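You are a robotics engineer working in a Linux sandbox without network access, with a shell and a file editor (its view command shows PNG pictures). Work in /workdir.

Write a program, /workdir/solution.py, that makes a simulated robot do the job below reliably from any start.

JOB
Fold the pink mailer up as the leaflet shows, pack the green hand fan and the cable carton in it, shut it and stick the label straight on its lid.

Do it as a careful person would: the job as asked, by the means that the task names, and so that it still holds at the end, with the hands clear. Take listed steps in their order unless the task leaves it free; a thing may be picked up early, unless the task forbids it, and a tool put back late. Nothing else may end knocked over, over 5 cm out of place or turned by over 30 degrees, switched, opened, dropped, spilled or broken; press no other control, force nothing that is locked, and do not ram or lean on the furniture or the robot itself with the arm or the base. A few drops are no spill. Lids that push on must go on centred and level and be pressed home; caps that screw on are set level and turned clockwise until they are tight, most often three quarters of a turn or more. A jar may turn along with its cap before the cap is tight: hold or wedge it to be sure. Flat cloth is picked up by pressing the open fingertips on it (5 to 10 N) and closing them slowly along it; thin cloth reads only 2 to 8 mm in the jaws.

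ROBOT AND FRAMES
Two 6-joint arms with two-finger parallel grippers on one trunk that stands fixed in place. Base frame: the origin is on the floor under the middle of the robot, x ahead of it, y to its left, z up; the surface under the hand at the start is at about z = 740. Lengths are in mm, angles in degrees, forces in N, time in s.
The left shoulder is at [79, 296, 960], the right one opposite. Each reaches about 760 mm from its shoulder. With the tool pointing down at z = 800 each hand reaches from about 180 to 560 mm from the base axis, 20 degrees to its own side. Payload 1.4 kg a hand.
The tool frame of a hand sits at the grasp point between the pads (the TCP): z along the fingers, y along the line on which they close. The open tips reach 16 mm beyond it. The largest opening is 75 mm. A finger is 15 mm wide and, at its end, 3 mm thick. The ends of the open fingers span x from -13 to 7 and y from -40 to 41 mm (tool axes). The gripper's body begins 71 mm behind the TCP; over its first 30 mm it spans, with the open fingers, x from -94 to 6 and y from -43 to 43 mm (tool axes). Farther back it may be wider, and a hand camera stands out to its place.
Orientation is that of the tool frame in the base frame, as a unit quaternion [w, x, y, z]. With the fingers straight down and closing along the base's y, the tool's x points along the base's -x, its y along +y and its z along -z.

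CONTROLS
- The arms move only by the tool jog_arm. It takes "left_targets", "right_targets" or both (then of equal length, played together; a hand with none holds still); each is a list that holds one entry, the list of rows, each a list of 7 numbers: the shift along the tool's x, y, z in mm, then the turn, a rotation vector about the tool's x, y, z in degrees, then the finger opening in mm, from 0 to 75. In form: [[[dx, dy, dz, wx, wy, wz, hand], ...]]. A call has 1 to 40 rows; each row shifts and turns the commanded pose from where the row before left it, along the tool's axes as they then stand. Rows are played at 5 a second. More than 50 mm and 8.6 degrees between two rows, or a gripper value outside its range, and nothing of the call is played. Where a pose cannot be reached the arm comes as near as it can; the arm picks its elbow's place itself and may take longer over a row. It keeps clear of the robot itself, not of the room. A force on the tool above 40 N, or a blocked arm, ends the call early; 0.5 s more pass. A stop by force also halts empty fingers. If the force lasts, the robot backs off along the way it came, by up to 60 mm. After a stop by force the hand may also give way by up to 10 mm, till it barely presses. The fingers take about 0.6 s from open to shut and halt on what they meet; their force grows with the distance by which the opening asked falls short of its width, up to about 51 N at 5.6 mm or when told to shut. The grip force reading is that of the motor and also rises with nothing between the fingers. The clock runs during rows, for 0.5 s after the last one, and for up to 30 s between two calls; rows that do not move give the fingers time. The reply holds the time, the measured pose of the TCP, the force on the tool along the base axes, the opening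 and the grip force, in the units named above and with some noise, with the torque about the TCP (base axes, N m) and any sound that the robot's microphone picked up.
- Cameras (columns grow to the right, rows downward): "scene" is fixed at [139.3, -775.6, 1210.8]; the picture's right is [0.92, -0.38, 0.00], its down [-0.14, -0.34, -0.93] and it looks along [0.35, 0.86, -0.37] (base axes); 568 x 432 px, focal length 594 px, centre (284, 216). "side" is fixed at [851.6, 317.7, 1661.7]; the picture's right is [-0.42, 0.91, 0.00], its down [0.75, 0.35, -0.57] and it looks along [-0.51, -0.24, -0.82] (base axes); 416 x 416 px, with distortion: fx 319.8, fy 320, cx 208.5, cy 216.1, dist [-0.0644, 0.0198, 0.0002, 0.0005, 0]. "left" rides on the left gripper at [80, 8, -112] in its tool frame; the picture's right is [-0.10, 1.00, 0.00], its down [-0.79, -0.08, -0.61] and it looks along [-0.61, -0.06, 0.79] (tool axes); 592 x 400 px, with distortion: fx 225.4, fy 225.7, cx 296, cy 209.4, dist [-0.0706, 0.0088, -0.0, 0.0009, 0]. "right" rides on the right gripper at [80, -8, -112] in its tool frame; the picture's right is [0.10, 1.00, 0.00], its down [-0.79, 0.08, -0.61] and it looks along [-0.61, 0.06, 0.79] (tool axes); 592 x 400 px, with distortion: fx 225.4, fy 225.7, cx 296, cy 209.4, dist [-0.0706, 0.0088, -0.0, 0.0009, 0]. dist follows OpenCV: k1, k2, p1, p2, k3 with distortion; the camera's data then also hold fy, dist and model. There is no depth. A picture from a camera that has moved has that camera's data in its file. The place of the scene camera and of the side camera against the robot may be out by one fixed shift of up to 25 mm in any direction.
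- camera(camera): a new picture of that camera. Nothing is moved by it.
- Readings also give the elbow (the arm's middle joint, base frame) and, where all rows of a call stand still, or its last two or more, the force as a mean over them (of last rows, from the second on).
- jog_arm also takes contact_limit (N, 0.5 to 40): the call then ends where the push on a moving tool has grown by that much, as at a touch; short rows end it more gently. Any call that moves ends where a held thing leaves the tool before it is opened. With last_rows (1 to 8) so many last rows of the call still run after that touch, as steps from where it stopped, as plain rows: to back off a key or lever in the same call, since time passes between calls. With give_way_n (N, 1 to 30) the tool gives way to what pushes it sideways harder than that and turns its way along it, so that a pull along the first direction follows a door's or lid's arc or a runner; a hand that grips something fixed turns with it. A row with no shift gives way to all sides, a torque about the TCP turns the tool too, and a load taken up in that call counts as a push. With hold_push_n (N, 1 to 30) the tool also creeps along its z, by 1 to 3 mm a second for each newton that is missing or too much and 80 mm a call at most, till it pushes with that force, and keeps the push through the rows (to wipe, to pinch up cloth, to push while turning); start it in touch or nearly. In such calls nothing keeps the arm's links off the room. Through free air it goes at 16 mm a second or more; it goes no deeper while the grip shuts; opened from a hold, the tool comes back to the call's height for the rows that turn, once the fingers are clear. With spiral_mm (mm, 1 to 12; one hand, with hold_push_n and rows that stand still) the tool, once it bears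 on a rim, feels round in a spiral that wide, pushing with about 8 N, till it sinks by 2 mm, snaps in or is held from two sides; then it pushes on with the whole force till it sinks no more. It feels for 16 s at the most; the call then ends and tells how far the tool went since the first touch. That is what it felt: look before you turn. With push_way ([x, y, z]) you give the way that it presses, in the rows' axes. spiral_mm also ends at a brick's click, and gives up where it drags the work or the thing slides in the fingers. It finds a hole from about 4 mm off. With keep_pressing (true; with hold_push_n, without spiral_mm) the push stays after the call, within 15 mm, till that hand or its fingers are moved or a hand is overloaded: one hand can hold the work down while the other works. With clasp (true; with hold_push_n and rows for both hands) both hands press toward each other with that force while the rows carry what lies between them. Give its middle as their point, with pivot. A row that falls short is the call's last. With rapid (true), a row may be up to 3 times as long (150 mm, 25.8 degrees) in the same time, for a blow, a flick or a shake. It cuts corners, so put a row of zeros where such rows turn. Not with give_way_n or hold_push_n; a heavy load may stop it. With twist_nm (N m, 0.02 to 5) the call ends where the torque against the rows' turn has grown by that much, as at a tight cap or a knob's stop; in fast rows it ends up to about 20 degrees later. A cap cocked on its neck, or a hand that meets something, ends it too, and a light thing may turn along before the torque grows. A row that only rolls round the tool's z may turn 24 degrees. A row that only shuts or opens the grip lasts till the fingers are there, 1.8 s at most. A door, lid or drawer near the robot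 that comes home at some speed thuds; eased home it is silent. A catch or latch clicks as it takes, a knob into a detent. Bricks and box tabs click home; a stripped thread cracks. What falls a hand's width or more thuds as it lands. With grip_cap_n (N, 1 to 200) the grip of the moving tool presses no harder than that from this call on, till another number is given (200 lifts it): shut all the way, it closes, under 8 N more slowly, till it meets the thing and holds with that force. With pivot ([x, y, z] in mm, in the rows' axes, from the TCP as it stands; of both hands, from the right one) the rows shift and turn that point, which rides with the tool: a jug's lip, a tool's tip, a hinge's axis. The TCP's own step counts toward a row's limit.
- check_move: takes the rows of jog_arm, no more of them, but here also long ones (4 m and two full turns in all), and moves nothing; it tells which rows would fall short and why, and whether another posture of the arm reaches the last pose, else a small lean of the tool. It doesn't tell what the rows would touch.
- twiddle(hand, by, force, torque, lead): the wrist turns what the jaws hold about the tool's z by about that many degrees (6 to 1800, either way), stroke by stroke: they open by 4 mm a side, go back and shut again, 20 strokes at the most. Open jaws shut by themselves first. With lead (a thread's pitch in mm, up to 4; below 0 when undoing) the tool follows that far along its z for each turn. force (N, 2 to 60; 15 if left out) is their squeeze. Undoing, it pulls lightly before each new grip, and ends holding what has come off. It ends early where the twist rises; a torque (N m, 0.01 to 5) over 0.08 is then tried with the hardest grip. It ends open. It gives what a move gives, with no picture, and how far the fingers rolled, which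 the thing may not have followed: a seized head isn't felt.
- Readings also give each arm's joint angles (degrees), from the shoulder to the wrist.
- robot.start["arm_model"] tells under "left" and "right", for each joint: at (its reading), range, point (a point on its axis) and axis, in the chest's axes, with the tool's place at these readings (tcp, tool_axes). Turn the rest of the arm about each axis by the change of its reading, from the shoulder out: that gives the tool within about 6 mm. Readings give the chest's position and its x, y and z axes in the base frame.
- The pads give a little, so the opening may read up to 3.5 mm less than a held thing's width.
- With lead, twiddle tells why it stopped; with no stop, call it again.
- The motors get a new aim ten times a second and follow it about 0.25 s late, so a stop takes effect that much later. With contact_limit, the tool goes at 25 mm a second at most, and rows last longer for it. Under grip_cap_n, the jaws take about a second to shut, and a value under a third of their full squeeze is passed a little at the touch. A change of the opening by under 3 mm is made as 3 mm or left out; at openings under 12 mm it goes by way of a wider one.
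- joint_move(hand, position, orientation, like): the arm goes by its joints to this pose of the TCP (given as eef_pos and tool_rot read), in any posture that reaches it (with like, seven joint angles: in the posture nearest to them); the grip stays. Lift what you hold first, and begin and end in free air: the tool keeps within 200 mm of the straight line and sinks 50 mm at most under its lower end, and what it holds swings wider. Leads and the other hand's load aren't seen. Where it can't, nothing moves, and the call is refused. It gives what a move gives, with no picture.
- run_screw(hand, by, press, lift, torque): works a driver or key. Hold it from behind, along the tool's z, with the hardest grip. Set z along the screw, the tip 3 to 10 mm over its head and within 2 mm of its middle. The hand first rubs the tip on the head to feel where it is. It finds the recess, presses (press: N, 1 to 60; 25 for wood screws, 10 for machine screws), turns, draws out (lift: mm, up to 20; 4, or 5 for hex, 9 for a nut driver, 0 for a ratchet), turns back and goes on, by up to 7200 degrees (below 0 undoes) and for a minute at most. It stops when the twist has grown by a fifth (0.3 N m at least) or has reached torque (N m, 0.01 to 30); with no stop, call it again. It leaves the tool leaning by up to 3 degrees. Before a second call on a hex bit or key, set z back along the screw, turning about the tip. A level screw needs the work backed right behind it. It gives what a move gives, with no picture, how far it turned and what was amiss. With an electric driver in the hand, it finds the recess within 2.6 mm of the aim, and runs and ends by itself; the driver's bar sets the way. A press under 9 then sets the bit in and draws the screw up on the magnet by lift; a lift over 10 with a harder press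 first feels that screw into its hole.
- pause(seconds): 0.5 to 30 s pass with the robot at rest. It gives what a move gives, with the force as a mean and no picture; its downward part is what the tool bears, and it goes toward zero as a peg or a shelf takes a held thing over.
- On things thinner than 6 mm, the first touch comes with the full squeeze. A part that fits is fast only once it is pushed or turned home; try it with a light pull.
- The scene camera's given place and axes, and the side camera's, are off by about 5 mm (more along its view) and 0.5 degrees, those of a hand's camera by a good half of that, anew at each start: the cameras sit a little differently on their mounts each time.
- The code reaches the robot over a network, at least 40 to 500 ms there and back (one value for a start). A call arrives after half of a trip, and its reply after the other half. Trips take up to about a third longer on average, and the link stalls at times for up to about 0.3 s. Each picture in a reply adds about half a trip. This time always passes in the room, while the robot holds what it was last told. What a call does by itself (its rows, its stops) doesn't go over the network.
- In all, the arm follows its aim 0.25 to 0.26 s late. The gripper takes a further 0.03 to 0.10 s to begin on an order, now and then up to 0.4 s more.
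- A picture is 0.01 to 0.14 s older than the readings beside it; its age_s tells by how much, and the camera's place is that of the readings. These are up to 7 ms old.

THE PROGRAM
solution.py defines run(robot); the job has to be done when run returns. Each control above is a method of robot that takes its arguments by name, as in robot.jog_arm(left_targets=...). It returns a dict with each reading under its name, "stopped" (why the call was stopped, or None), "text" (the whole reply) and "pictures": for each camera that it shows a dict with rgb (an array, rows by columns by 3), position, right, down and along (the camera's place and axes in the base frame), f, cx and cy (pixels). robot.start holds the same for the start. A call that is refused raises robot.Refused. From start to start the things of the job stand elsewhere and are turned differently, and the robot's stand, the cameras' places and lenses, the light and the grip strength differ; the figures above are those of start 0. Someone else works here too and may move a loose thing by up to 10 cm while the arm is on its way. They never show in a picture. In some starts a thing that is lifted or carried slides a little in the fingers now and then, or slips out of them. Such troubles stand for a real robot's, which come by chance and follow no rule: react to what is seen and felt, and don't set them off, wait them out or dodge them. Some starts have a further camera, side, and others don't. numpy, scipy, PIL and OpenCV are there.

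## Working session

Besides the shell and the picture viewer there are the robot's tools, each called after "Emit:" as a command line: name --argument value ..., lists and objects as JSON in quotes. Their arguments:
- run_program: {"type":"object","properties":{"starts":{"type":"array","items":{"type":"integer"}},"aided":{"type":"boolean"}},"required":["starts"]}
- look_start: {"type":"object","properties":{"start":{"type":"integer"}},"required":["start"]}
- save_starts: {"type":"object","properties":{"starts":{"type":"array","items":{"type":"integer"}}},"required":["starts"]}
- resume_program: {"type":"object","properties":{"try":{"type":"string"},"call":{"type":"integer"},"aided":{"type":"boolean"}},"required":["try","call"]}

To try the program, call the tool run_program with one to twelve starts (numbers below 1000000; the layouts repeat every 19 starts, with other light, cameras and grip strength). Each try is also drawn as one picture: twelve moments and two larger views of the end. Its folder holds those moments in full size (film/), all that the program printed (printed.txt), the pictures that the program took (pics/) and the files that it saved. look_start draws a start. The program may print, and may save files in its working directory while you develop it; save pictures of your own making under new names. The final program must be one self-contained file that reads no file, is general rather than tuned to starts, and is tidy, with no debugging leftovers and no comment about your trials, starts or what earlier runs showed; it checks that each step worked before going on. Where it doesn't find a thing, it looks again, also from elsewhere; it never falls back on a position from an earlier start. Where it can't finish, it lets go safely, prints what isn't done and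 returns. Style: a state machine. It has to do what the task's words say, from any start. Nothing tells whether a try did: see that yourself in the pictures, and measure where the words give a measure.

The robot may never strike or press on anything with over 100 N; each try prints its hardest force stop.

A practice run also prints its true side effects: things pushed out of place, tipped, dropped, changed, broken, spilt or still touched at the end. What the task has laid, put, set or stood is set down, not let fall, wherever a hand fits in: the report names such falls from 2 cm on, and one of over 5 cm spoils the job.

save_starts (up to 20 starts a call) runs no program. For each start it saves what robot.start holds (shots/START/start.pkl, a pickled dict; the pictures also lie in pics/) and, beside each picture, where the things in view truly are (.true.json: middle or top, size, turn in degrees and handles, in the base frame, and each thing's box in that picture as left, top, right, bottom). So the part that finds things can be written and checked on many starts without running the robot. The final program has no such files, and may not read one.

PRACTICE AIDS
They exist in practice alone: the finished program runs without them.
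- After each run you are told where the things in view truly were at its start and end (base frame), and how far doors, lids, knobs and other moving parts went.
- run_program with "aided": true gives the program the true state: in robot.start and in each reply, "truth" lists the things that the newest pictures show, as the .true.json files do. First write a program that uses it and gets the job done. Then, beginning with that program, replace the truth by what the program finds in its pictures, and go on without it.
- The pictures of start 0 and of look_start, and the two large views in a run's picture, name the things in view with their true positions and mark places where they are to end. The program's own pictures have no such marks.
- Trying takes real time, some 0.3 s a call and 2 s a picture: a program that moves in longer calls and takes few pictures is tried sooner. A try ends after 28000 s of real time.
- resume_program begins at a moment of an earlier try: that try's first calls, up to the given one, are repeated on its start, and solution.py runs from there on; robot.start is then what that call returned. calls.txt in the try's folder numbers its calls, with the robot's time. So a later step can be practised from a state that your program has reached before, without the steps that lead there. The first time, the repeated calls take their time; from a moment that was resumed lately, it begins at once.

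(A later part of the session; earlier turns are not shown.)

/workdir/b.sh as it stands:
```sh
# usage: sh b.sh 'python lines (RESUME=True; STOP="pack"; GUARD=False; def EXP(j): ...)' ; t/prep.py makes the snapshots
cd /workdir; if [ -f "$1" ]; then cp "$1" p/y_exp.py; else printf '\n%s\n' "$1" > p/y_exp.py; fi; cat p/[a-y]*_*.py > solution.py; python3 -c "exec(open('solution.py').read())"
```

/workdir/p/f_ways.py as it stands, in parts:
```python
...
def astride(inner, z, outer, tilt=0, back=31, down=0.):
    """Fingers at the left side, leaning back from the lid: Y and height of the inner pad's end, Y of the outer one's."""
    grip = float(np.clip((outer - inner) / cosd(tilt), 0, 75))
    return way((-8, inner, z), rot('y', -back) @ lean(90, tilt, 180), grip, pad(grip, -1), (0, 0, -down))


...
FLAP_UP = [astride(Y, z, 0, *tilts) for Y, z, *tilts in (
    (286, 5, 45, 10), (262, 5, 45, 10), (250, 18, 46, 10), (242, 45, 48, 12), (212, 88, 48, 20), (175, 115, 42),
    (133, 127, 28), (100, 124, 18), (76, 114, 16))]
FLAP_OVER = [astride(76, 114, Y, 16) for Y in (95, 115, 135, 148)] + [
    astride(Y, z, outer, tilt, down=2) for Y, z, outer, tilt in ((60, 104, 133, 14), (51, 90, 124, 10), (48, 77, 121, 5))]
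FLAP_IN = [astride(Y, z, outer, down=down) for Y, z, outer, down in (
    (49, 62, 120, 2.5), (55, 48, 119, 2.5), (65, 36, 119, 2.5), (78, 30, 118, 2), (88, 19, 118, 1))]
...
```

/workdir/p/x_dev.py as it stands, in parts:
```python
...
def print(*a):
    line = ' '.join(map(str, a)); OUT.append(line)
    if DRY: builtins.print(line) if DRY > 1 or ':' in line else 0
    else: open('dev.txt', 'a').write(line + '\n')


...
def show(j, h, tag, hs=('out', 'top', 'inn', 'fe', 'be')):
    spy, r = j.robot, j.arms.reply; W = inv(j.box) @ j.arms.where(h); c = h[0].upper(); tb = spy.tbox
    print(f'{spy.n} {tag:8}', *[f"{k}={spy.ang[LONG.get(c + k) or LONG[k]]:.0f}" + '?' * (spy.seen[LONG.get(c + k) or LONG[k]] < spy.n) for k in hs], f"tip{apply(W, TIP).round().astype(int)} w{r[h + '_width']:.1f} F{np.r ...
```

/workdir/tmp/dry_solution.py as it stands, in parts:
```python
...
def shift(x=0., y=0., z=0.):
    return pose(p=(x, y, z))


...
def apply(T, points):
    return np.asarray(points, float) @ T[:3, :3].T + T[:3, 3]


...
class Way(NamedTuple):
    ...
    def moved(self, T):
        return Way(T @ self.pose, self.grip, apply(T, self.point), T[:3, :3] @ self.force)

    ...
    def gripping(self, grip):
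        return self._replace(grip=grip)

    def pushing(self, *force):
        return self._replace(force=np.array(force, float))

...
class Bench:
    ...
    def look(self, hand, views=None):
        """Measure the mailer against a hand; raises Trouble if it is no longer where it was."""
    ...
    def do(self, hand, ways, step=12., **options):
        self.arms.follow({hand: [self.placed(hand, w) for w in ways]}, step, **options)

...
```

Emit:
resume_program --try "092_start6" --call 264 --aided true

```text
start 6: the program ran to its end; ended at 474 s after 23 calls; force stops 0; side effects: mb left side is still touched; picture: runs/095_start6/film.png
truly, at the start (base frame, mm): pink mailer middle [430.0, -28.0, 741.0], turned -84.0 degrees; green hand fan middle [728.0, 237.0, 761.0], turned 166.0 degrees; pink mailer inside top [434.0, -28.0, 743.0], turned -84.0 degrees; cable carton middle [593.0, 243.0, 749.0], turned -65.0 degrees; label middle [632.0, -412.0, 815.0], turned -70.0 degrees; pink mailer right front ear middle [346.0, -175.0, 741.0], turned to -0.0 degrees (shut 90.0, open 0.0); pink mailer front wall middle [331.0, -38.0, 741.0], turned to 0.0 degrees (shut 90.0, open 0.0); pink mailer right outer wall middle [444.0, -179.0, 741.0], turned to -0.0 degrees (shut 90.0, open 0.0); pink mailer right wall top middle [448.0, -219.0, 741.0], turned to 0.0 degrees (shut 90.0, open 0.0); pink mailer right inner wall middle [452.0, -259.0, 741.0], turned to 0.0 degrees (shut 90.0, open 0.0); pink mailer left front ear middle [319.0, 99.0, 741.0], turned to -0.0 degrees (shut 90.0, open 0.0); pink mailer right back ear middle [540.0, -156.0, 741.0], turned to 0.0 degrees (shut 90.0, open 0.0); pink mailer back wall middle [528.0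, -19.0, 741.0], turned to -0.0 degrees (shut 90.0, open 0.0); pink mailer left outer wall middle [415.0, 122.0, 741.0], turned to 0.0 degrees (shut 90.0, open 0.0); pink mailer left wall top middle [411.0, 163.0, 741.0], turned to 0.0 degrees (shut 90.0, open 0.0); pink mailer left back ear middle [514.0, 118.0, 741.0], turned to 0.0 degrees (shut 90.0, open 0.0)
truly, at the end (base frame, mm): pink mailer middle [367.0, 9.0, 742.0], turned -89.0 degrees; green hand fan middle [525.0, 477.0, 761.0], turned -90.0 degrees; pink mailer inside top [371.0, 9.0, 743.0], turned -89.0 degrees; cable carton middle [584.0, 380.0, 749.0], turned 0.0 degrees; label middle [632.0, -412.0, 815.0], turned -70.0 degrees; pink mailer left outer wall middle [365.0, 160.0, 741.0], turned to -0.0 degrees (shut 90.0, open 0.0); pink mailer left wall top middle [364.0, 201.0, 741.0], turned to 0.6 degrees (shut 90.0, open 0.0); pink mailer right wall top middle [368.0, -102.0, 817.0], turned to 88.4 degrees (shut 90.0, open 0.0); pink mailer left front ear middle [297.0, 145.0, 777.0], turned to -9.7 degrees (shut 90.0, open 0.0); pink mailer left inner wall middle [364.0, 241.0, 742.0], turned to 0.2 degrees (shut 90.0, open 0.0); pink mailer right lid wing middle [434.0, -121.0, 876.0], turned to 0.1 degrees (shut 90.0, open 0.0); pink mailer right inner wall middle [368.0, -98.0, 780.0], turned to 91.1 degrees (shut 90.0, open 0.0); pink mailer right outer wall middle [368.0, -105.0, 779.0], turned to 89.6 degrees (shut 90.0, open 0.0); pink mailer right front ear middle [333.0, -102.0, 779.0], turned to 89.5 degrees (shut 90.0, open 0.0); pink mailer right back ear middle [403.0, -101.0, 779.0], turned to 89.5 degrees (shut 90.0, open 0.0); pink mailer left back ear middle [435.0, 146.0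, 777.0], turned to -15.7 degrees (shut 90.0, open 0.0)
truly, parts that move: pink mailer right front ear turns from 90 (shut) to 0 (open) degrees: -0 at the start, -0 to 91.8 on the way, 89.5 at the end; pink mailer front wall turns from 90 (shut) to 0 (open) degrees: 0 at the start, 0 to 86.2 on the way, 83.2 at the end; pink mailer right outer wall turns from 90 (shut) to 0 (open) degrees: -0 at the start, -0 to 90.4 on the way, 89.6 at the end; pink mailer right wall top turns from 90 (shut) to 0 (open) degrees: 0 at the start, 0 to 88.4 on the way, 88.4 at the end; pink mailer right inner wall turns from 90 (shut) to 0 (open) degrees: 0 at the start, 0 to 110.8 on the way, 91.1 at the end; pink mailer left front ear turns from 90 (shut) to 0 (open) degrees: -0 at the start, -9.9 to -0 on the way, -9.7 at the end; pink mailer right back ear turns from 90 (shut) to 0 (open) degrees: 0 at the start, 0 to 90.8 on the way, 89.5 at the end; pink mailer back wall turns from 90 (shut) to 0 (open) degrees: -0 at the start, -0 to -0 on the way, -0 at the end
None  t=474 0 troubles
```

```bash
cd /workdir; cat runs/095*/dev.txt | cut -c1-200 | grep -v '^ *\(File\|~\|self\|raise\|j\.\)'
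```

```text
from /workdir/tmp/snaps/092_6_264.pkl 0.3
268 in       out=89 top=76 inn=84 fe=89 be=89 front=83 back=87? tip[  -7 -103   24] w30.0 F[-1  0  3] box366,9,1  
269 squeeze  out=90 top=69 inn=111 fe=90 be=90 front=83 back=87? tip[  -2 -113   20] w8.5 F[-1 -1  2] box367,9,1  
270 slack    out=90 top=68 inn=108 fe=90 be=90 front=83 back=87? tip[   0 -111   17] w12.8 F[-1 -1  2] box367,9,1  
271 push     out=90 top=70 inn=108 fe=90 be=90 front=83 back=87? tip[  -4 -111   12] w12.8 F[ 0  0 20] box367,9,1  
272 shut     out=90 top=69 inn=110 fe=91 be=91 front=83 back=87? tip[  -4 -112   12] w10.5 F[-2 -4 21] box367,9,1  
20.0
273 slack    out=90 top=70 inn=109 fe=90 be=90 front=83 back=87? tip[  -4 -111   12] w13.2 F[ 0  0 18] box367,9,1  
274 shut     out=90 top=71 inn=109 fe=90 be=90 front=83 back=87? tip[  -4 -112   12] w9.0 F[ 1 -1 18] box367,9,1  
18.8
275 slack    out=90 top=76 inn=103 fe=90 be=90 front=83 back=87? tip[  -4 -111   11] w12.8 F[ 0  0 17] box367,9,1  
276 out      out=90 top=77 inn=102 fe=90 be=90 front=83? back=87? tip[  -9 -112   96] w29.8 F[ 2  1 -1] box367,9,1  
  weak 278 ri72/138
  weak 281 sc195/278 si144/204 ri72/141
283 top8     out=90 top=76 inn=103 fe=90 be=90 front=83? back=87? tip[  -6 -110   78] w0.0 F[0 0 7] box367,9,1  
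  NOTE 284 ['heard: click, click']
284 top20    out=90 top=80 inn=99 fe=90 be=90 front=83? back=87? tip[  -7 -110   76] w0.0 F[ 2  2 18] box367,9,1  2
285 top28    out=90 top=88 inn=92 fe=90 be=90 front=83? back=87? tip[  -9 -111   73] w0.0 F[ 0 -1 24] box367,9,1  2
286 top32    out=90 top=88 inn=92 fe=90 be=90 front=83? back=87? tip[ -10 -112   70] w0.0 F[ 0  2 28] box367,9,1  2
287 end      out=90 top=88 inn=91 fe=90 be=90 front=83? back=87? tip[  -5 -111  107] w0.0 F[ 0  1 -1] box367,9,1  2
#287 end front=85/83? back=83/87? Lfe=-9/-10 Lbe=-18/-16 Lwin=24/23? Rfe=79/90 Rbe=79/90 Rout=0/90 Rtop=15/88 Rinn=3/91 box[367.   9.   1.] err[-0.7  2.5 -0.4]
fan[166. 465.  21.] yaw-91 tilt4 carton[223. 367.   9.] yaw-1 tilt0 label[ 258. -426.   75.] yaw-71 tilt0
```

```bash
cd /workdir; cat > tmp/e1.py <<'E'
RESUME=True
def EXP(j):
    h='right'; j.look(h); hs=('out','top','inn','fe','be','front','back')
    j.do(h,FLAP_UP,10); j.do(h,FLAP_OVER,8); j.do(h,FLAP_IN,5); show(j,h,'in',hs)
    F=astride(105,18,115).moved(shift(x=10))
    j.do(h,[F.gripping(30)]+[F.gripping(0)]*6,grip_cap_n=40); show(j,h,'squeeze',hs)
    S=F.moved(shift(z=-5)); S=S._replace(point=apply(S.pose,(6,0,-65)))
    P=S.pushing(0,0,-26)
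    j.do(h,[F.gripping(13)]*4+[S.gripping(13),P.gripping(13)]); show(j,h,'push',hs)
    for i in range(2):
        j.do(h,[P.gripping(0)]*7); show(j,h,'shut',hs); print(j.arms.reply[h+'_grasp_force'])
        j.do(h,[P.gripping(13)]*4); show(j,h,'slack',hs)
    j.do(h,[astride(95,16,125).moved(shift(x=8))]*2+[astride(95,98,125)],10,grip_cap_n=200); show(j,h,f'out',hs)
E
sh b.sh tmp/e1.py
```

```text
(no output)
```

Emit:
resume_program --try "092_start6" --call 264 --aided true

```text
start 6: the program ran to its end; ended at 458 s after 11 calls; force stops 0; side effects: mb left side is still touched; picture: runs/096_start6/film.png
truly, at the start (base frame, mm): pink mailer middle [430.0, -28.0, 741.0], turned -84.0 degrees; green hand fan middle [728.0, 237.0, 761.0], turned 166.0 degrees; pink mailer inside top [434.0, -28.0, 743.0], turned -84.0 degrees; cable carton middle [593.0, 243.0, 749.0], turned -65.0 degrees; label middle [632.0, -412.0, 815.0], turned -70.0 degrees; pink mailer right front ear middle [346.0, -175.0, 741.0], turned to -0.0 degrees (shut 90.0, open 0.0); pink mailer front wall middle [331.0, -38.0, 741.0], turned to 0.0 degrees (shut 90.0, open 0.0); pink mailer right outer wall middle [444.0, -179.0, 741.0], turned to -0.0 degrees (shut 90.0, open 0.0); pink mailer right wall top middle [448.0, -219.0, 741.0], turned to 0.0 degrees (shut 90.0, open 0.0); pink mailer right inner wall middle [452.0, -259.0, 741.0], turned to 0.0 degrees (shut 90.0, open 0.0); pink mailer left front ear middle [319.0, 99.0, 741.0], turned to -0.0 degrees (shut 90.0, open 0.0); pink mailer right back ear middle [540.0, -156.0, 741.0], turned to 0.0 degrees (shut 90.0, open 0.0); pink mailer back wall middle [528.0, -19.0, 741.0], turned to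 -0.0 degrees (shut 90.0, open 0.0); pink mailer left outer wall middle [415.0, 122.0, 741.0], turned to 0.0 degrees (shut 90.0, open 0.0); pink mailer left wall top middle [411.0, 163.0, 741.0], turned to 0.0 degrees (shut 90.0, open 0.0); pink mailer left back ear middle [514.0, 118.0, 741.0], turned to 0.0 degrees (shut 90.0, open 0.0)
truly, at the end (base frame, mm): pink mailer middle [367.0, 9.0, 742.0], turned -89.0 degrees; green hand fan middle [525.0, 477.0, 761.0], turned -90.0 degrees; pink mailer inside top [371.0, 9.0, 743.0], turned -89.0 degrees; cable carton middle [584.0, 380.0, 749.0], turned 0.0 degrees; label middle [632.0, -412.0, 815.0], turned -70.0 degrees; pink mailer left outer wall middle [365.0, 160.0, 741.0], turned to -0.0 degrees (shut 90.0, open 0.0); pink mailer right wall top middle [368.0, -102.0, 817.0], turned to 90.3 degrees (shut 90.0, open 0.0); pink mailer left wall top middle [364.0, 201.0, 741.0], turned to 0.6 degrees (shut 90.0, open 0.0); pink mailer left front ear middle [297.0, 145.0, 777.0], turned to -9.8 degrees (shut 90.0, open 0.0); pink mailer left inner wall middle [364.0, 241.0, 742.0], turned to 0.2 degrees (shut 90.0, open 0.0); pink mailer right inner wall middle [368.0, -98.0, 780.0], turned to 89.1 degrees (shut 90.0, open 0.0); pink mailer right outer wall middle [368.0, -105.0, 779.0], turned to 89.6 degrees (shut 90.0, open 0.0); pink mailer right front ear middle [332.0, -102.0, 779.0], turned to 89.5 degrees (shut 90.0, open 0.0); pink mailer right back ear middle [403.0, -101.0, 779.0], turned to 89.5 degrees (shut 90.0, open 0.0); pink mailer right lid wing middle [435.0, -121.0, 876.0], turned to 0.1 degrees (shut 90.0, open 0.0); pink mailer left back ear middle [436.0, 146.0, 777.0], turned to -15.7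 degrees (shut 90.0, open 0.0)
truly, parts that move: pink mailer right front ear turns from 90 (shut) to 0 (open) degrees: -0 at the start, -0 to 91.7 on the way, 89.5 at the end; pink mailer front wall turns from 90 (shut) to 0 (open) degrees: 0 at the start, 0 to 87 on the way, 87 at the end; pink mailer right outer wall turns from 90 (shut) to 0 (open) degrees: -0 at the start, -0 to 90.3 on the way, 89.6 at the end; pink mailer right wall top turns from 90 (shut) to 0 (open) degrees: 0 at the start, 0 to 90.3 on the way, 90.3 at the end; pink mailer right inner wall turns from 90 (shut) to 0 (open) degrees: 0 at the start, 0 to 110.3 on the way, 89.1 at the end; pink mailer left front ear turns from 90 (shut) to 0 (open) degrees: -0 at the start, -9.9 to -0 on the way, -9.8 at the end; pink mailer right back ear turns from 90 (shut) to 0 (open) degrees: 0 at the start, 0 to 90 on the way, 89.5 at the end; pink mailer back wall turns from 90 (shut) to 0 (open) degrees: -0 at the start, -0 to -0 on the way, -0 at the end
None  t=458 0 troubles
```

```bash
cd /workdir; cat runs/096*/dev.txt | cut -c1-200 | grep -v '^ *\(File\|~\|self\|raise\|j\.\)'; cd t; for s in 0 3 6; do echo "--- $s"; sed -n '1,/== fold_right_ears/p' ../runs/092_start$s/dev.txt | grep  'VISION\|: \|NOTE' | cut -c1-190; done; python3 tr.py 092:0 155 161 Rbe,back,Rfe,Rout; python3 tr.py 092:15 297 304 Rwin,lid,back; python3 tr.py 092:15 322 326 Rwin,lid,back
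```

```text
from /workdir/tmp/snaps/092_6_264.pkl 0.3
268 in       out=89 top=78 inn=82 fe=89 be=89 front=83 back=87? tip[  -7 -102   24] w30.5 F[0 0 3] box366,9,1  
269 squeeze  out=90 top=70 inn=110 fe=90 be=90 front=83 back=87? tip[   0 -112   20] w8.5 F[ 1 -1  2] box367,9,1  
270 push     out=90 top=70 inn=109 fe=90 be=90 front=83 back=87? tip[  -4 -114   10] w12.5 F[ 0  0 25] box367,9,1  
271 shut     out=90 top=71 inn=109 fe=90 be=90 front=83 back=87? tip[  -4 -114   10] w8.5 F[ 0  0 24] box367,9,1  
40.4
272 slack    out=90 top=80 inn=100 fe=90 be=90 front=83 back=87? tip[  -4 -114    9] w12.5 F[ 1  2 22] box367,9,1  
  NOTE 273 ['heard: click, click']
273 shut     out=90 top=81 inn=99 fe=90 be=90 front=86 back=87? tip[  -4 -115    9] w8.5 F[ 0  1 23] box367,9,1  2
39.7
274 slack    out=90 top=90 inn=90 fe=90 be=90 front=87 back=87? tip[  -4 -114    8] w12.5 F[ 1  1 21] box367,9,1  2
275 out      out=90 top=90 inn=89 fe=90 be=90 front=87? back=87? tip[  -8 -112   96] w30.5 F[ 0  0 -3] box367,9,1  2
#275 end front=86/87 back=86/87? Lfe=-8/-10 Lbe=-18/-16 Lwin=24/23? Rfe=79/90 Rbe=80/90 Rout=0/90 Rtop=15/90 Rinn=3/89 box[367.   9.   1.] err[-1.6  2.8 -0.8]
fan[166. 465.  21.] yaw-91 tilt4 carton[223. 367.   9.] yaw-1 tilt0 label[ 258. -426.   75.] yaw-71 tilt0
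--- 0
--- 3
--- 6
lift_wing: the mailer has moved
crease_back_wall: the mailer has moved
155 goto     Rbe=-15 back=84? Rfe=78? Rout=-0 | r tip[  92 -172   27] aim[  96 -171   30] w0.0 F[ 9  2 -2] box360,50,0
160 do       Rbe=-14 back=74 Rfe=84 Rout=0 | r tip[ 47 -67  22] aim[ 45 -66  21] w0.0 F[-2 -3  1] box358,50,-1
161 do       Rbe=-14 back=74? Rfe=78 Rout=0 | r tip[  12 -173   86] aim[  10 -173   87] w0.0 F[2 1 0] box358,50,-1
297 do       Rwin=0 lid=-1? back=89? | l tip[-60  75  45] aim[-64  91  22] w2.4 F[-2  1 16] box372,11,0
298 goto     Rwin=0 lid=-1 back=89 | r tip[  95 -179  151] aim[  94 -179  149] w0.0 F[-2  0  0] box372,11,0
300 do       Rwin=91 lid=1 back=89? | r tip[ 87 -83 155] aim[ 71 -51 153] w0.0 F[ 0 -8  2] box384,24,6
301 do       Rwin=47 lid=2 back=91 | r tip[  17 -160  173] aim[  17 -161  175] w0.0 F[-1  0 -1] box371,16,-1
322 goto     Rwin=47 lid=2 back=91 | r tip[  47 -179  152] aim[  47 -179  151] w0.0 F[1 0 0] box371,16,-1
324 do       Rwin=172 lid=-6 back=87 | r tip[ 63 -51 149] aim[ 71 -51 153] w0.0 F[2 0 0] box371,16,-1
325 do       Rwin=93 lid=-6? back=89 | r tip[  17 -161  172] aim[  17 -161  175] w0.0 F[-1  0 -1] box371,16,-1
```

```bash
cd /workdir; ls; wc -l p/*; cat b.sh; cat p/j_job.py
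```

```text
b.sh
p
pics
runs
shots
solution.py
src
start0
t
tmp
   235 p/a_geo.py
    73 p/b_mailer.py
   146 p/c0_see.py
   282 p/c1_track.py
   127 p/d_plan.py
   100 p/e_arms.py
   191 p/f_ways.py
    74 p/g_goods.py
    58 p/h_label.py
   210 p/i_bench.py
   513 p/j_job.py
    30 p/k_run.py
   136 p/x_dev.py
    13 p/y_exp.py
  2188 total
# usage: sh b.sh 'python lines (RESUME=True; STOP="pack"; GUARD=False; def EXP(j): ...)' ; t/prep.py makes the snapshots
cd /workdir; if [ -f "$1" ]; then cp "$1" p/y_exp.py; else printf '\n%s\n' "$1" > p/y_exp.py; fi; cat p/[a-y]*_*.py > solution.py; python3 -c "exec(open('solution.py').read())"

# ---------------------------------------------------------------- the job

class Job(Bench):
    """Each state is a method that does one step, checks it and returns the name of the next state."""

    def __init__(self, robot):
        super().__init__(robot)
        self.table = np.zeros(GRID.shape[:2], bool)
        self.stations = {}
        self.carried = None
        self.packed = []
        self.pinch = None

    # ------------------------------------------------------------ getting ready

    def survey(self):
        """Look over the table, and learn the errors of the arms and the cameras from the blank's outline."""
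        tracker, views = self.tracker, [self.view(name) for name in self.fixed]
        self.feeder, self.things = None, {}
        for w in [LOOKOUTS[0], *CLOSE_LOOKS, LOOKOUTS[1]]:
            for hand in sorted(HANDS, key=lambda h: -SIDE[h] * self.arms.reading(h)[1, 3]):
                self.arms.travel(hand, sided(hand, w), self.surroundings())
                views.append(self.view(hand))
        views += [self.view(name) for name in self.fixed]
        votes = tracker.from_above(views, lambda v: v.evidence('mailer'), CARD)
        place, share = match_shape(votes, [p.outline for p in PANELS.values()], np.arange(-60, 61, 4), 30)
        tracker.place(place, 30)
        agreeing, due = sum(tracker.update(view, tracker.search([view], 0)) for view in views)
        if share < .8 or agreeing < .6 * due:
            raise Trouble('the mailer is not to be seen')
        things = {name: self.locate(name, views) for name in GOODS}
        self.feeder, self.things = self.locate('label', views), things
        self.plan_work(views)
        return 'clear_table'

    def plan_work(self, views):
        """Map the table and choose where the mailer is to lie: near the robot while the back wall is folded, so that
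        the lid is in reach; far enough on the table for the front wall to be held down; farther out for the rest."""
        bare = self.tracker.from_above(views, lambda v: v.table, 0) > .2
        covered = self.footprint([apply(self.box, shape) for shape in PANEL_SHAPES]
                                 + [apply(T, hull) for name, T in self.things.items() for hull in GOODS[name].looks])
        edge = GRID[np.argmax((bare & (norm(GRID - (500, 0)) < 560)).sum(1) > 40), 0, 0]
        self.table = (cv2.morphologyEx(bare | covered, cv2.MORPH_CLOSE, np.ones((13, 13))) > 0) & (GRID[..., 0] > edge)
        early = [at_edge((-30, 280), 180), HOLD_FLAP]
        self.stations = {'near': self.station(320, early), 'front': self.station(np.clip(edge + 110, 320, 395), early),
                         'far': self.station(365, RIGHT_SIDE_WAYS)}
        print('edge', edge, [T[:2, 3] for T in self.stations.values()])  # dev

    def station(self, x, ways):
        """A pose of the mailer at x, so far to the left that the label's feeder leaves the right hand room for these ways."""
        for y in range(10, 131, 10):
            T = on_table(x, y, 0)
            balls = [arm_balls('right', ik('right', T @ w.mirrored().pose), w.grip) for w in ways]
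            balls.append((apply(T, EDGE_POINTS)[None], np.zeros(len(EDGE_POINTS))))
            if min(clearances(*b, [block(self.feeder, *FEEDER)]).min() for b in balls) > 14:
                break
        return T

    @staticmethod
    def footprint(shapes):
        covered = np.zeros(GRID.shape[:2], np.uint8)
        for shape in shapes:
            cv2.fillPoly(covered, [cv2.convexHull(np.int32(cells_of(shape)[:, ::-1]))], 1)
        return covered

    def work_area(self):
        """The cells of the table that the mailer and the left hand will pass over."""
        stations = list(self.stations.values())
        path = [blend(self.box, stations[0], t) for t in np.linspace(0, 1, 6)]
        area = self.footprint([apply(T, shape) for T in stations + path for shape in PANEL_SHAPES])
        for w in [w.moved(T) for T in stations for w in LOW_WAYS] + [LOW_WAYS[-1].moved(T) for T in path]:
            for *centre, radius in np.vstack([FINGER_BALLS + [0, w.grip / 2, 0, 0], TOOL_BALLS]):
                centre = apply(w.pose, centre)
                if centre[2] - radius < TABLE + 45:
                    cv2.circle(area, cells_of(centre)[::-1].tolist(), int(radius / CELL) + 1, 1, -1)
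        return area > 0

    @staticmethod
    def room(name, places, taken):
        """How far a thing is from the taken cells, in each of some places."""
        free = cv2.distanceTransform(np.uint8(~taken), cv2.DIST_L2, 3) * CELL
        rim = np.vstack([dense(hull[::2, :2], 0) for hull in GOODS[name].looks])
        return np.array([free[tuple(cells_of(apply(T, rim)).T)].min() for T in places])

    def graspable(self, name, grasp, T, blocks=()):
        w = grasp.moved(T)
        return self.ease('left', [w, w.moved(shift(z=60))], [*self.surroundings(name), *blocks]) > 4

    def packing_pose(self, name, T):
        """The thing's frame, turned if it has two like ends, in which it can be taken as it has to be for packing."""
        goods = GOODS[name]
        frames = [T @ pose(rot('z', turn)) for turn in goods.turns]
        box = [Block(b.pose, b.half + 8) for b in mailer_blocks(self.stations['far'], OPEN_BOX)]
        return next((T for T in frames if self.graspable(name, goods.grasp(180, goods.lean), T, box)), None)

    def clear_table(self):
        """Move the goods out of the way of the folding, to where they can be taken for packing."""
        area = self.work_area()
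        for name in sorted(GOODS, key=lambda name: norm(self.things[name][:3, 3] - shoulder('left'))):
            T = self.things[name]
            if self.room(name, [T], area)[0] < 10 or self.packing_pose(name, T) is None:
                self.park(name, area)
        return 'lift_wing'

    def park(self, name, area):
        goods = GOODS[name]
        options = [goods.grasp(camera, tilt, sideways) for sideways in (0, 8, -8, 15, -15) for tilt in (0, 20, 35) for camera in (180, 0)]
        for _ in range(3):
            T = self.things[name]
            grasps = [grasp for grasp in options if self.graspable(name, grasp, T)]
            if grasps:
                break
            self.pull(name)
        others = self.footprint([apply(T, hull) for other, T in self.things.items() if other != name for hull in GOODS[other].looks])
        places = [on_table(x, y, yaw) for x in range(230, 620, 20) for y in range(100, 640, 20) for yaw in range(0, 360, 30)]
        room = self.room(name, places, area | ~self.table | (cv2.dilate(others, np.ones((7, 7))) > 0))
        merit = np.minimum(room, 36) - [.03 * distance(T, place) for place in places]
        for i in np.argsort(-merit):
            if room[i] > 0 and self.packing_pose(name, places[i]) is not None:
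                for grasp in grasps:
                    if self.graspable(name, grasp, places[i]):
                        print('park', name, places[i][:2, 3], round(yaw_of(places[i])), room[i])  # dev
                        self.pick(name, grasp)
                        self.put(places[i], 45)
                        self.things[name] = places[i]
                        self.sight(name)
                        return
        raise Trouble(f'there is no place to park the {name}')

    # ------------------------------------------------------------ handling the goods

    def sight(self, name):
        """Measure a thing against the left hand; raises Trouble if it is no longer where it was."""
        before, view = self.things[name], self.view('left')
        self.things[name], share = fit_goods(self.tracker, [view], name, before)
        print('sight', name, round(share, 2), (inv(before) @ self.things[name])[:2, 3])  # dev
        if share < .35 or distance(before, self.things[name]) > 22:
            self.things[name] = self.locate(name)
            raise Trouble(f'the {name} has moved')

    def pull(self, name):
        """Draw a thing nearer with the shut fingers hooked over its far side."""
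        goods = GOODS[name]

        def hook(beyond, z, tilt):
            spot = apply(self.things[name], (goods.spot[0] / 2, 0, 0))
            azimuth = azimuth_of(spot - shoulder('left'))
            across = abs(sind(azimuth - yaw_of(self.things[name])))
            out = rot('z', azimuth) @ [goods.width / 2 / max(across, .5) + beyond, 0, z]
            return way(spot + out, lean(azimuth + 180, tilt, azimuth + 90))

        low = goods.looks[-1][:, 2].max() - 11
        tilt = next((t for t in range(25, 62, 3) if joint_margin(ik('left', hook(22, low - 4, t).pose)) > 3), 60)
        self.arms.travel('left', hook(16, low + 45, tilt), self.obstacles())
        self.sight(name)
        end = hook(-135, 6, max(tilt - 25, 10))
        self.arms.follow({'left': [hook(19, low + 15, tilt), hook(19, low, tilt), hook(-25, 7, tilt), end, hook(-105, 70, tilt - 15)]}, 8)
        self.things[name] = self.locate(name)

    def pick(self, name, grasp):
        goods, arms = GOODS[name], self.arms
        arms.travel('left', grasp.moved(shift(z=60) @ self.things[name]), self.obstacles())
        self.sight(name)
        w = grasp.moved(self.things[name])
        arms.follow({'left': [w.moved(shift(z=35)), w] + [w.gripping(0)] * 7}, 10, grip_cap_n=35)
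        if abs(arms.width('left') - goods.width + 1) > 5:
            raise Trouble(f'the fingers have missed the {name}')
        self.carried = name, grasp, self.things.pop(name)
        balls = goods.balls()
        arms.load['left'] = np.c_[apply(inv(grasp.pose), balls[:, :3]), balls[:, 3]]
        arms.follow({'left': [w.gripping(0).moved(shift(z=45))]})

    def put(self, T, height):
        (name, grasp, _), arms = self.carried, self.arms
        w = grasp.gripping(0).moved(T)
        arms.travel('left', w.moved(shift(z=height)), self.obstacles(), 30)
        arms.follow({'left': [w.moved(shift(z=15)), w, w]}, 10)
        self.carried, arms.load['left'] = None, NO_LOAD
        free = w.gripping(GOODS[name].width + 9)
        arms.follow({'left': [free] * 4 + [free.moved(shift(z=height + 15))]}, 10, grip_cap_n=200)

    # ------------------------------------------------------------ front wall and back wall

    def edge_height(self, hand, edge):
        T = panel_poses(EYE, self.tracker.angles())[f'{hand} {edge.panel}']
        return apply(T, (edge.spot[0], edge.spot[1] * SIDE[hand], 0))[2]

    def lift_edge(self, hand, edge, expected):
        """Press a pad against a cut edge and carry the panel up by it, till the fold has taken a set."""
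        for _ in range(4):
            rest = self.edge_height(hand, edge)
            if rest > edge.enough:
                return
            rest *= rest > 4
            depth = min(rest, 9)
            push = edge.push * (1 - depth / 20)
            self.approach(hand, Way(shift(z=28) @ edge.way(rest, 0, 10, depth).pose, 50))
            self.do(hand, [Way(shift(z=12) @ edge.way(rest, 0, 8, depth).pose, 50), edge.way(rest, 0, 5, depth),
                           edge.way(rest, push, 0, depth)], 8)
            for rise in (3, 9):
                self.do(hand, [edge.way(rest + rise, push, 0, depth)], 3)
            self.do(hand, [edge.way(rise, push * np.interp(rise, [35, 80], [1, .45]), 0, depth)
                           for rise in np.arange(rest + 11, edge.top + 1, 4)], 8)
            back = [edge.way(.5 * edge.top, .4 * push, 0, depth), Way(edge.way(.35 * edge.top, 0, 14, depth).pose, 50)]
            self.do(hand, back + [back[-1].moved(shift(z=30))])
            self.check(hand, expected)
        if self.edge_height(hand, edge) <= edge.enough:
            raise Trouble(f'the {hand} {edge.panel} will not come up')

    def lift_wing(self):
        """Bend a wing up, as a handle for the lid."""
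        self.bring(self.stations['near'])
        self.hold('right', HOLD_LID)
        self.lift_edge('left', WING_EDGE, {'left wing': 22})
        return 'raise_front_wall'

    def swing_lid(self, wall, top):
        """Take the wing between the pads and swing the lid up about the front wall's fold or the back wall's."""
        swivel = np.clip((self.box[0, 3] - 330) / 5, 0, 14)

        def swung(angle):
            return wing_pinch(**{wall: angle}, swivel=swivel)

        pinch, last = swung(0), swung(.4 * top)
        self.approach('left', under_wing(186, 25, swivel))
        self.do('left', [under_wing(Y, z, swivel) for Y, z in ((180, 3), (140, 3), (128, 20))], 10)
        self.do('left', [Way(pinch.pose @ shift(y=1.5 - grip / 2), grip) for grip in (30, 20, 10)] + [pinch] * 8, grip_cap_n=9)
        if self.arms.width('left') < 1:
            raise Trouble('the fingers have missed the wing')
        self.do('left', map(swung, np.linspace(0, top, 7)))
        self.do('left', map(swung, np.linspace(top, .4 * top, 5)))
        wide = Way(last.pose @ shift(y=15), 40)
        self.do('left', [last.gripping(40), wide, wide, wide.backed(45), wide.backed(45).moved(shift(y=45))], grip_cap_n=200)

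    def raise_front_wall(self):
        if self.angle('front') < 15:
            self.bring(self.stations['front'])
            self.hold('right', HOLD_FRONT)
            self.swing_lid('front', 68)
            self.let_go('right')
            self.check('left', {'front': 22, 'left wing': 22})
            self.require('front', 15)
        return 'raise_back_wall'

    def raise_back_wall(self):
        if self.angle('back') < 20:
            self.bring(self.stations['near'])
            self.hold('right', HOLD_BASE)
            self.swing_lid('back', 80)
            self.check('left', {'back': 29, 'lid': 0, 'left wing': 22})
            self.require('back', 20)
        return 'crease_back_wall'

    def crease_back_wall(self):
        """Fold the back wall far over and press it, so that it springs back to upright."""
        self.bring(self.stations['near'], 14)
        self.hold('right', HOLD_FLAP)
        rest = self.angle('back') + .6 * self.angle('lid')
        self.approach('left', under_lid(rest - 11, 105))
        self.do('left', [under_lid(a) for a in np.linspace(rest - 11, 135, 11)] + [on_back_wall(135, 3)], 15)
        self.do('left', [on_back_wall(148, 16)])
        self.robot.pause(seconds=6)
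        self.do('left', [on_back_wall(135, 3), *map(under_lid, np.linspace(135, 68, 7)), under_lid(68, 105)], 15)
        self.check('left', {'back': 86, 'lid': 0, 'left back ear': -15, 'right back ear': -15})
        self.require('back', 77)
        return 'crease_front_wall'

    def crease_front_wall(self):
        self.bring(self.stations['far'])
        self.hold('right', HOLD_FLAP)
        rest = self.angle('front')
        start = on_front_wall(rest).moved(shift(x=-10))
        self.approach('left', start.moved(shift(z=20)))
        self.do('left', [start] + [on_front_wall(a, np.interp(a, [30, 60], [4.5, 3])) for a in np.linspace(rest, 135, 14)])
        self.do('left', [on_front_wall(150, 15)])
        self.robot.pause(seconds=6)
        self.do('left', [*map(on_front_wall, (140, 120, 100, 80, 66)), on_front_wall(66).moved(shift(z=35))])
        self.check('left', {'front': 86, 'left front ear': -7, 'right front ear': -7})
        self.require('front', 77)
        return 'fold_right_ears'

    # ------------------------------------------------------------ ears and side walls

    def fold_ears(self, hand):
        for wall in ('front', 'back'):
            ear, upright = f'{hand} {wall} ear', self.angle(wall)
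            if self.angle(ear) < 68:
                start = self.angle(ear) - 12
                self.approach(hand, on_ear(wall, upright, start).moved(shift(0, 25, 15)))
                self.do(hand, [on_ear(wall, upright, a) for a in np.linspace(start, 165, 15)])
                back = [on_ear(wall, upright, a).moved(shift(z=30 * (wall == 'back'))) for a in (145, 125, 105, 85, 62)]
                self.do(hand, back + [back[-1].backed(50)])
                self.check(hand, {ear: 80} if wall in self.tracker.locked else {ear: 80, wall: upright - 6})
                self.require(ear, 68)

    def fold_right_ears(self):
        self.bring(self.stations['far'], 20)
        if self.holding['left'] is None:
            self.step_aside('right')
        self.hold('left', HOLD_SIDE)
        self.fold_ears('right')
        return 'right_walls'

    def right_walls(self):
        """The ears have drawn their walls outward: push these upright again."""
        self.hold('left', HOLD_SIDE)
        Y = -50 if self.box[1, 3] < 45 else 25
        start = on_front_wall(62, 0, Y).moved(shift(x=-6))
        self.approach('right', start.moved(shift(z=20)))
        self.do('right', [start, *(on_front_wall(*key, Y) for key in ((80, 1), (92, 1), (80, 0))), start, start.moved(shift(z=30))], 5)
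        self.approach('right', under_lid(66, 105))
        self.do('right', [*map(under_lid, (66, 80, 88, 88, 80)), under_lid(76, 105)], 8)
        self.check('right', {'front': 86, 'back': 87})
        self.require('front', 82)
        self.require('back', 82)
        return 'roll_right_side'

    def roll_side(self, hand):
        """Raise the side wall, roll its inner half over the ears and press its tabs into their slots."""
        clicks = self.arms.clicks
        self.lift_edge(hand, FLAP_EDGE, {f'{hand} top': 14, f'{hand} inner': 5})
        self.approach(hand, FLAP_UP[0].moved(shift(z=25)))
        self.do(hand, FLAP_UP, 10)
        self.do(hand, FLAP_OVER, 8)
        self.do(hand, FLAP_IN, 5)
        for _ in range(5):
            self.do(hand, [AT_FOOT.gripping(0)] * 6, grip_cap_n=40)
            if self.arms.width(hand) < 12:
                break
            self.do(hand, [AT_FOOT.gripping(self.arms.width(hand) + 5)] * 3)
        else:
            raise Trouble(f'the {hand} side wall is jammed')
        slack = AT_FOOT.gripping(self.arms.width(hand) + 1.3)
        self.do(hand, [slack] * 5 + [slack.pushing(3, 0, -10)] * 3, 8, grip_cap_n=200)
        self.do(hand, [astride(95, 16, 125, down=5)] * 2 + [astride(95, 98, 125)], 10)
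        folds = {f'{hand} {panel}': angle for panel, angle in ROLLED.items()}
        for hinge, angle in folds.items():
            self.tracker.expect(hinge, angle, 2)
        self.approach(hand, ON_TOP.moved(shift(z=20)))
        self.do(hand, [ON_TOP] + [ON_TOP.pushing(0, 0, -f) for f in (8, 8, 26, 26, 26, 0)] + [ON_TOP.moved(shift(z=30))], 10)
        if self.arms.clicks < clicks + 2:
            raise Trouble(f'the tabs of the {hand} side wall have not clicked')
        self.tracker.lock({'front': 88, 'back': 88, **folds})

    def roll_right_side(self):
        self.hold('left', HOLD_SIDE)
        self.roll_side('right')
        return 'flatten_wing'

    def flatten_wing(self):
        """The wing that served as a handle would stand in the way of the left side wall."""
        self.hold('right', HOLD_WALL)
        self.let_go('left')
        start = on_wing(self.angle('left wing') + 14)
        self.approach('left', start)
        self.do('left', [start, *map(on_wing, (10, -10, -35, -10, 10, 25))], 8)
        self.check('left', {'left wing': -2})
        if self.angle('left wing') > 10:
            raise Trouble('the left wing is still bent')
        return 'fold_left_ears'

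    def fold_left_ears(self):
        self.hold('right', HOLD_WALL)
        self.fold_ears('left')
        return 'roll_left_side'

    def roll_left_side(self):
        self.hold('right', HOLD_WALL)
        self.roll_side('left')
        return 'pack'

    # ------------------------------------------------------------ packing and shutting

    def pack(self):
        self.step_aside('right', 'left')
        for name, goods in GOODS.items():
            if name not in self.packed:
                self.look('left')
                if self.packing_pose(name, self.things[name]) is None:
                    self.park(name, self.footprint([apply(self.box, shape * 1.1) for shape in PANEL_SHAPES[:4]]) > 0)
                self.things[name] = self.packing_pose(name, self.things[name])
                self.pick(name, goods.grasp(180, goods.lean))
                self.put(self.box @ goods.packed, 95)
                self.packed.append(name)
        return 'fold_wings'

    def fold_wings(self):
        for hand in ('right', 'left'):
            wing = f'{hand} wing'
            if self.angle(wing) < 84:
                self.step_aside(OTHER[hand], hand)
                self.hold(OTHER[hand], HOLD_CORNER)
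                start = behind_wing(self.angle(wing) - 14)
                self.approach(hand, start.moved(shift(3, 28, 5)))
                self.do(hand, [start] + [behind_wing(a, 1.5) for a in np.linspace(5, 176, 14)] + [behind_wing(176, 2)] * 3)
                self.do(hand, [*map(behind_wing, (160, 140, 120, 105, 90, 75, 62)), behind_wing(62).backed(40)])
                self.check(hand, {wing: 93, 'lid': -3})
                self.require(wing, 84)
        self.step_aside('left')
        return 'bend_tuck'

    def bend_tuck(self):
        if self.angle('tuck') < 30:
            self.hold('right', HOLD_RIM)
            self.approach('left', tuck_pinch(0, 40).moved(shift(y=100)))
            self.do('left', [tuck_pinch(0, 40)] + [tuck_pinch(0)] * 7, grip_cap_n=20)
            if self.arms.width('left') < 1:
                raise Trouble('the fingers have missed the tuck')
            wide = tuck_pinch(40, 36)
            self.do('left', [*map(tuck_pinch, np.linspace(0, 80, 7))])
            self.do('left', [tuck_pinch(60), tuck_pinch(40), wide, wide, wide.backed(50)], grip_cap_n=200)
            self.check('left', {'tuck': 40, 'lid': 0})
            self.require('tuck', 30)
        return 'shut_lid'

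    def shut_lid(self):
        """Bend the tuck under, carry the lid down till the tuck is behind the front wall, and press it home."""
        self.hold('right', HOLD_RIM)
        self.goto('left', TUCK_OVER[0].moved(shift(x=6, z=10)))
        self.do('left', TUCK_OVER + toward(TUCK_OVER[-1], LID_DOWN[0], 8), 8)
        lead = self.steer('left', LID_DOWN + LID_DOWN[-1:])
        self.do('left', toward(LID_DOWN[-1].moved(shift(*lead)), LID_HOME[0], 7), 8)
        self.do('left', LID_HOME[1:], 8)
        self.do('left', [on_lid(90, 24, 0), on_lid(90, 24, 0).moved(shift(x=-5, z=60))], 8)
        self.check('left', {'lid': 90, 'tuck': 89})
        self.require('lid', 85)
        self.tracker.lock({'back': 90, 'lid': 90, 'tuck': 89, 'left wing': 92, 'right wing': 92})
        return 'peel_label'

    # ------------------------------------------------------------ the label

    def label_grip(self):
        """Tilt and swivel of a pinch that has room at the feeder and over the lid, and where the box has to lie for it."""
        def merit(option):
            grip, box = option
            ways = [label_pinch(*grip, 32).moved(self.feeder @ shift(x=x)) for x in (-36, 0)]
            ways += [label_pinch(*grip).moved(T) for T in (peeled(self.feeder, 20, 20), box @ ON_LID, box @ ON_LID @ shift(-45, 0, 40))]
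            moved = distance(box, self.box) + 2 * abs(yaw_of(inv(box) @ self.box))
            return min(self.ease('right', ways, FURNITURE), 8) - abs(grip[1]) / 20 - abs(grip[0] - 32) / 8 - 3 * (moved > 1) - moved / 60
        boxes = [self.box @ pose(rot('z', yaw), (x, y, 0)) for x in (0, 35) for y in (0, -40, -80) for yaw in (0, 12)]
        return max((((tilt, swivel), box) for tilt in (32, 38, 26) for swivel in range(-36, 25, 6) for box in boxes), key=merit)

    def peel_label(self):
        """Take the label by a corner of its free end and roll that corner up, so that it peels off its backing."""
        arms = self.arms
        grip, box = self.label_grip()
        print('grip', grip, box[:2, 3], round(yaw_of(box)))  # dev
        self.bring(box)
        self.step_aside('right', 'left')
        self.look('right')
        arms.travel('right', label_pinch(*grip, 32).moved(self.feeder @ shift(x=-36)), self.obstacles())
        view = self.view('right')
        label, agreeing = fit_label(view.pic, self.tracker.camera(view), self.feeder)
        print('label', agreeing, (inv(self.feeder) @ label)[:3, 3], to_rotvec((inv(self.feeder) @ label)[:3, :3]))  # dev
        if agreeing < 35:
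            self.feeder = self.locate('label')
            raise Trouble('the label has moved')
        self.feeder = label
        arms.follow({'right': [label_pinch(*grip, 32).moved(label @ shift(x=x)) for x in (-30, 3)]}, 8)
        pinch = label_pinch(*grip)
        arms.follow({'right': [label_pinch(*grip, width).moved(label) for width in (22, 12)] + [pinch.moved(label)] * 6}, 8, grip_cap_n=200)
        arms.follow({'right': [pinch.moved(peeled(label, *key)) for key in ((10, 0), (10, 0), (20, 3), (20, 3), (20, 20), (20, 20))]}, 4, 3)
        arms.follow({'right': [pinch.moved(peeled(label, *key)) for key in ((10, 50), (0, 75))]}, 8, 3)
        self.pinch = pinch
        return 'stick_label'

    def stick_label(self):
        """Lay the label down, hold it with the other hand and draw the fingers off it."""
        arms, pinch = self.arms, self.pinch
        arms.travel('right', pinch.moved(shift(z=70) @ self.box @ ON_LID), self.obstacles(), 25)
        self.look('right')
        self.views('left')  # dev
        spot = self.box @ ON_LID
        arms.follow({'right': [pinch.moved(shift(z=z) @ spot) for z in (30, 15, 6, 0, -3, -3)]}, 5)
        self.goto('left', on_label(35, 0).moved(shift(z=25)))
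        self.do('left', [on_label(35, 0), on_label(35, 0, 8)], 8)
        free = Way(pinch.pose @ shift(y=-4), 10).moved(spot)
        arms.follow({'right': [free] * 4 + [free.moved(shift(*step)) for step in ((-15, 0, 2), (-35, 0, 8), (-45, 0, 40))]}, 5)
        self.do('left', [on_label(35, 0), on_label(35, 0).moved(shift(z=25))])
        return 'press_label'

    def press_label(self):
        self.step_aside('right')
        for X in (33, 0, -33):
            spots = [(X, Y) for Y in (0, 33, -33)]
            self.do('left', [w for spot in spots for w in (on_label(*spot).moved(shift(z=14)), on_label(*spot), on_label(*spot, 7),
                                                           on_label(*spot, 7), on_label(*spot), on_label(*spot).moved(shift(z=14)))], 10)
        self.step_aside('left')
        self.look('left', self.views('left'))
        return 'done'

    # ------------------------------------------------------------ after trouble

    def recover(self):
        """Set down what is carried, free the hands and look at everything anew."""
        arms = self.arms
        if self.carried and arms.width('left') > 10:
            name, _, T = self.carried
            self.put(T, 45)
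            self.things[name] = T
        self.carried, arms.load['left'] = None, NO_LOAD
        for hand in sorted(HANDS, key=lambda h: self.holding[h] is not None):
            if self.holding[hand] is None:
                free = Way(arms.where(hand), min(75, arms.width(hand) + 14) if arms.width(hand) > 1 else 0)
                arms.follow({hand: [free] * 3}, grip_cap_n=200)
            self.let_go(hand)
        if self.feeder is not None:
            self.step_aside(*HANDS)
            self.find_mailer(self.views('left'), 160)
            for name in GOODS:
                if name not in self.packed and name not in self.things:
                    self.things[name] = self.locate(name)
```

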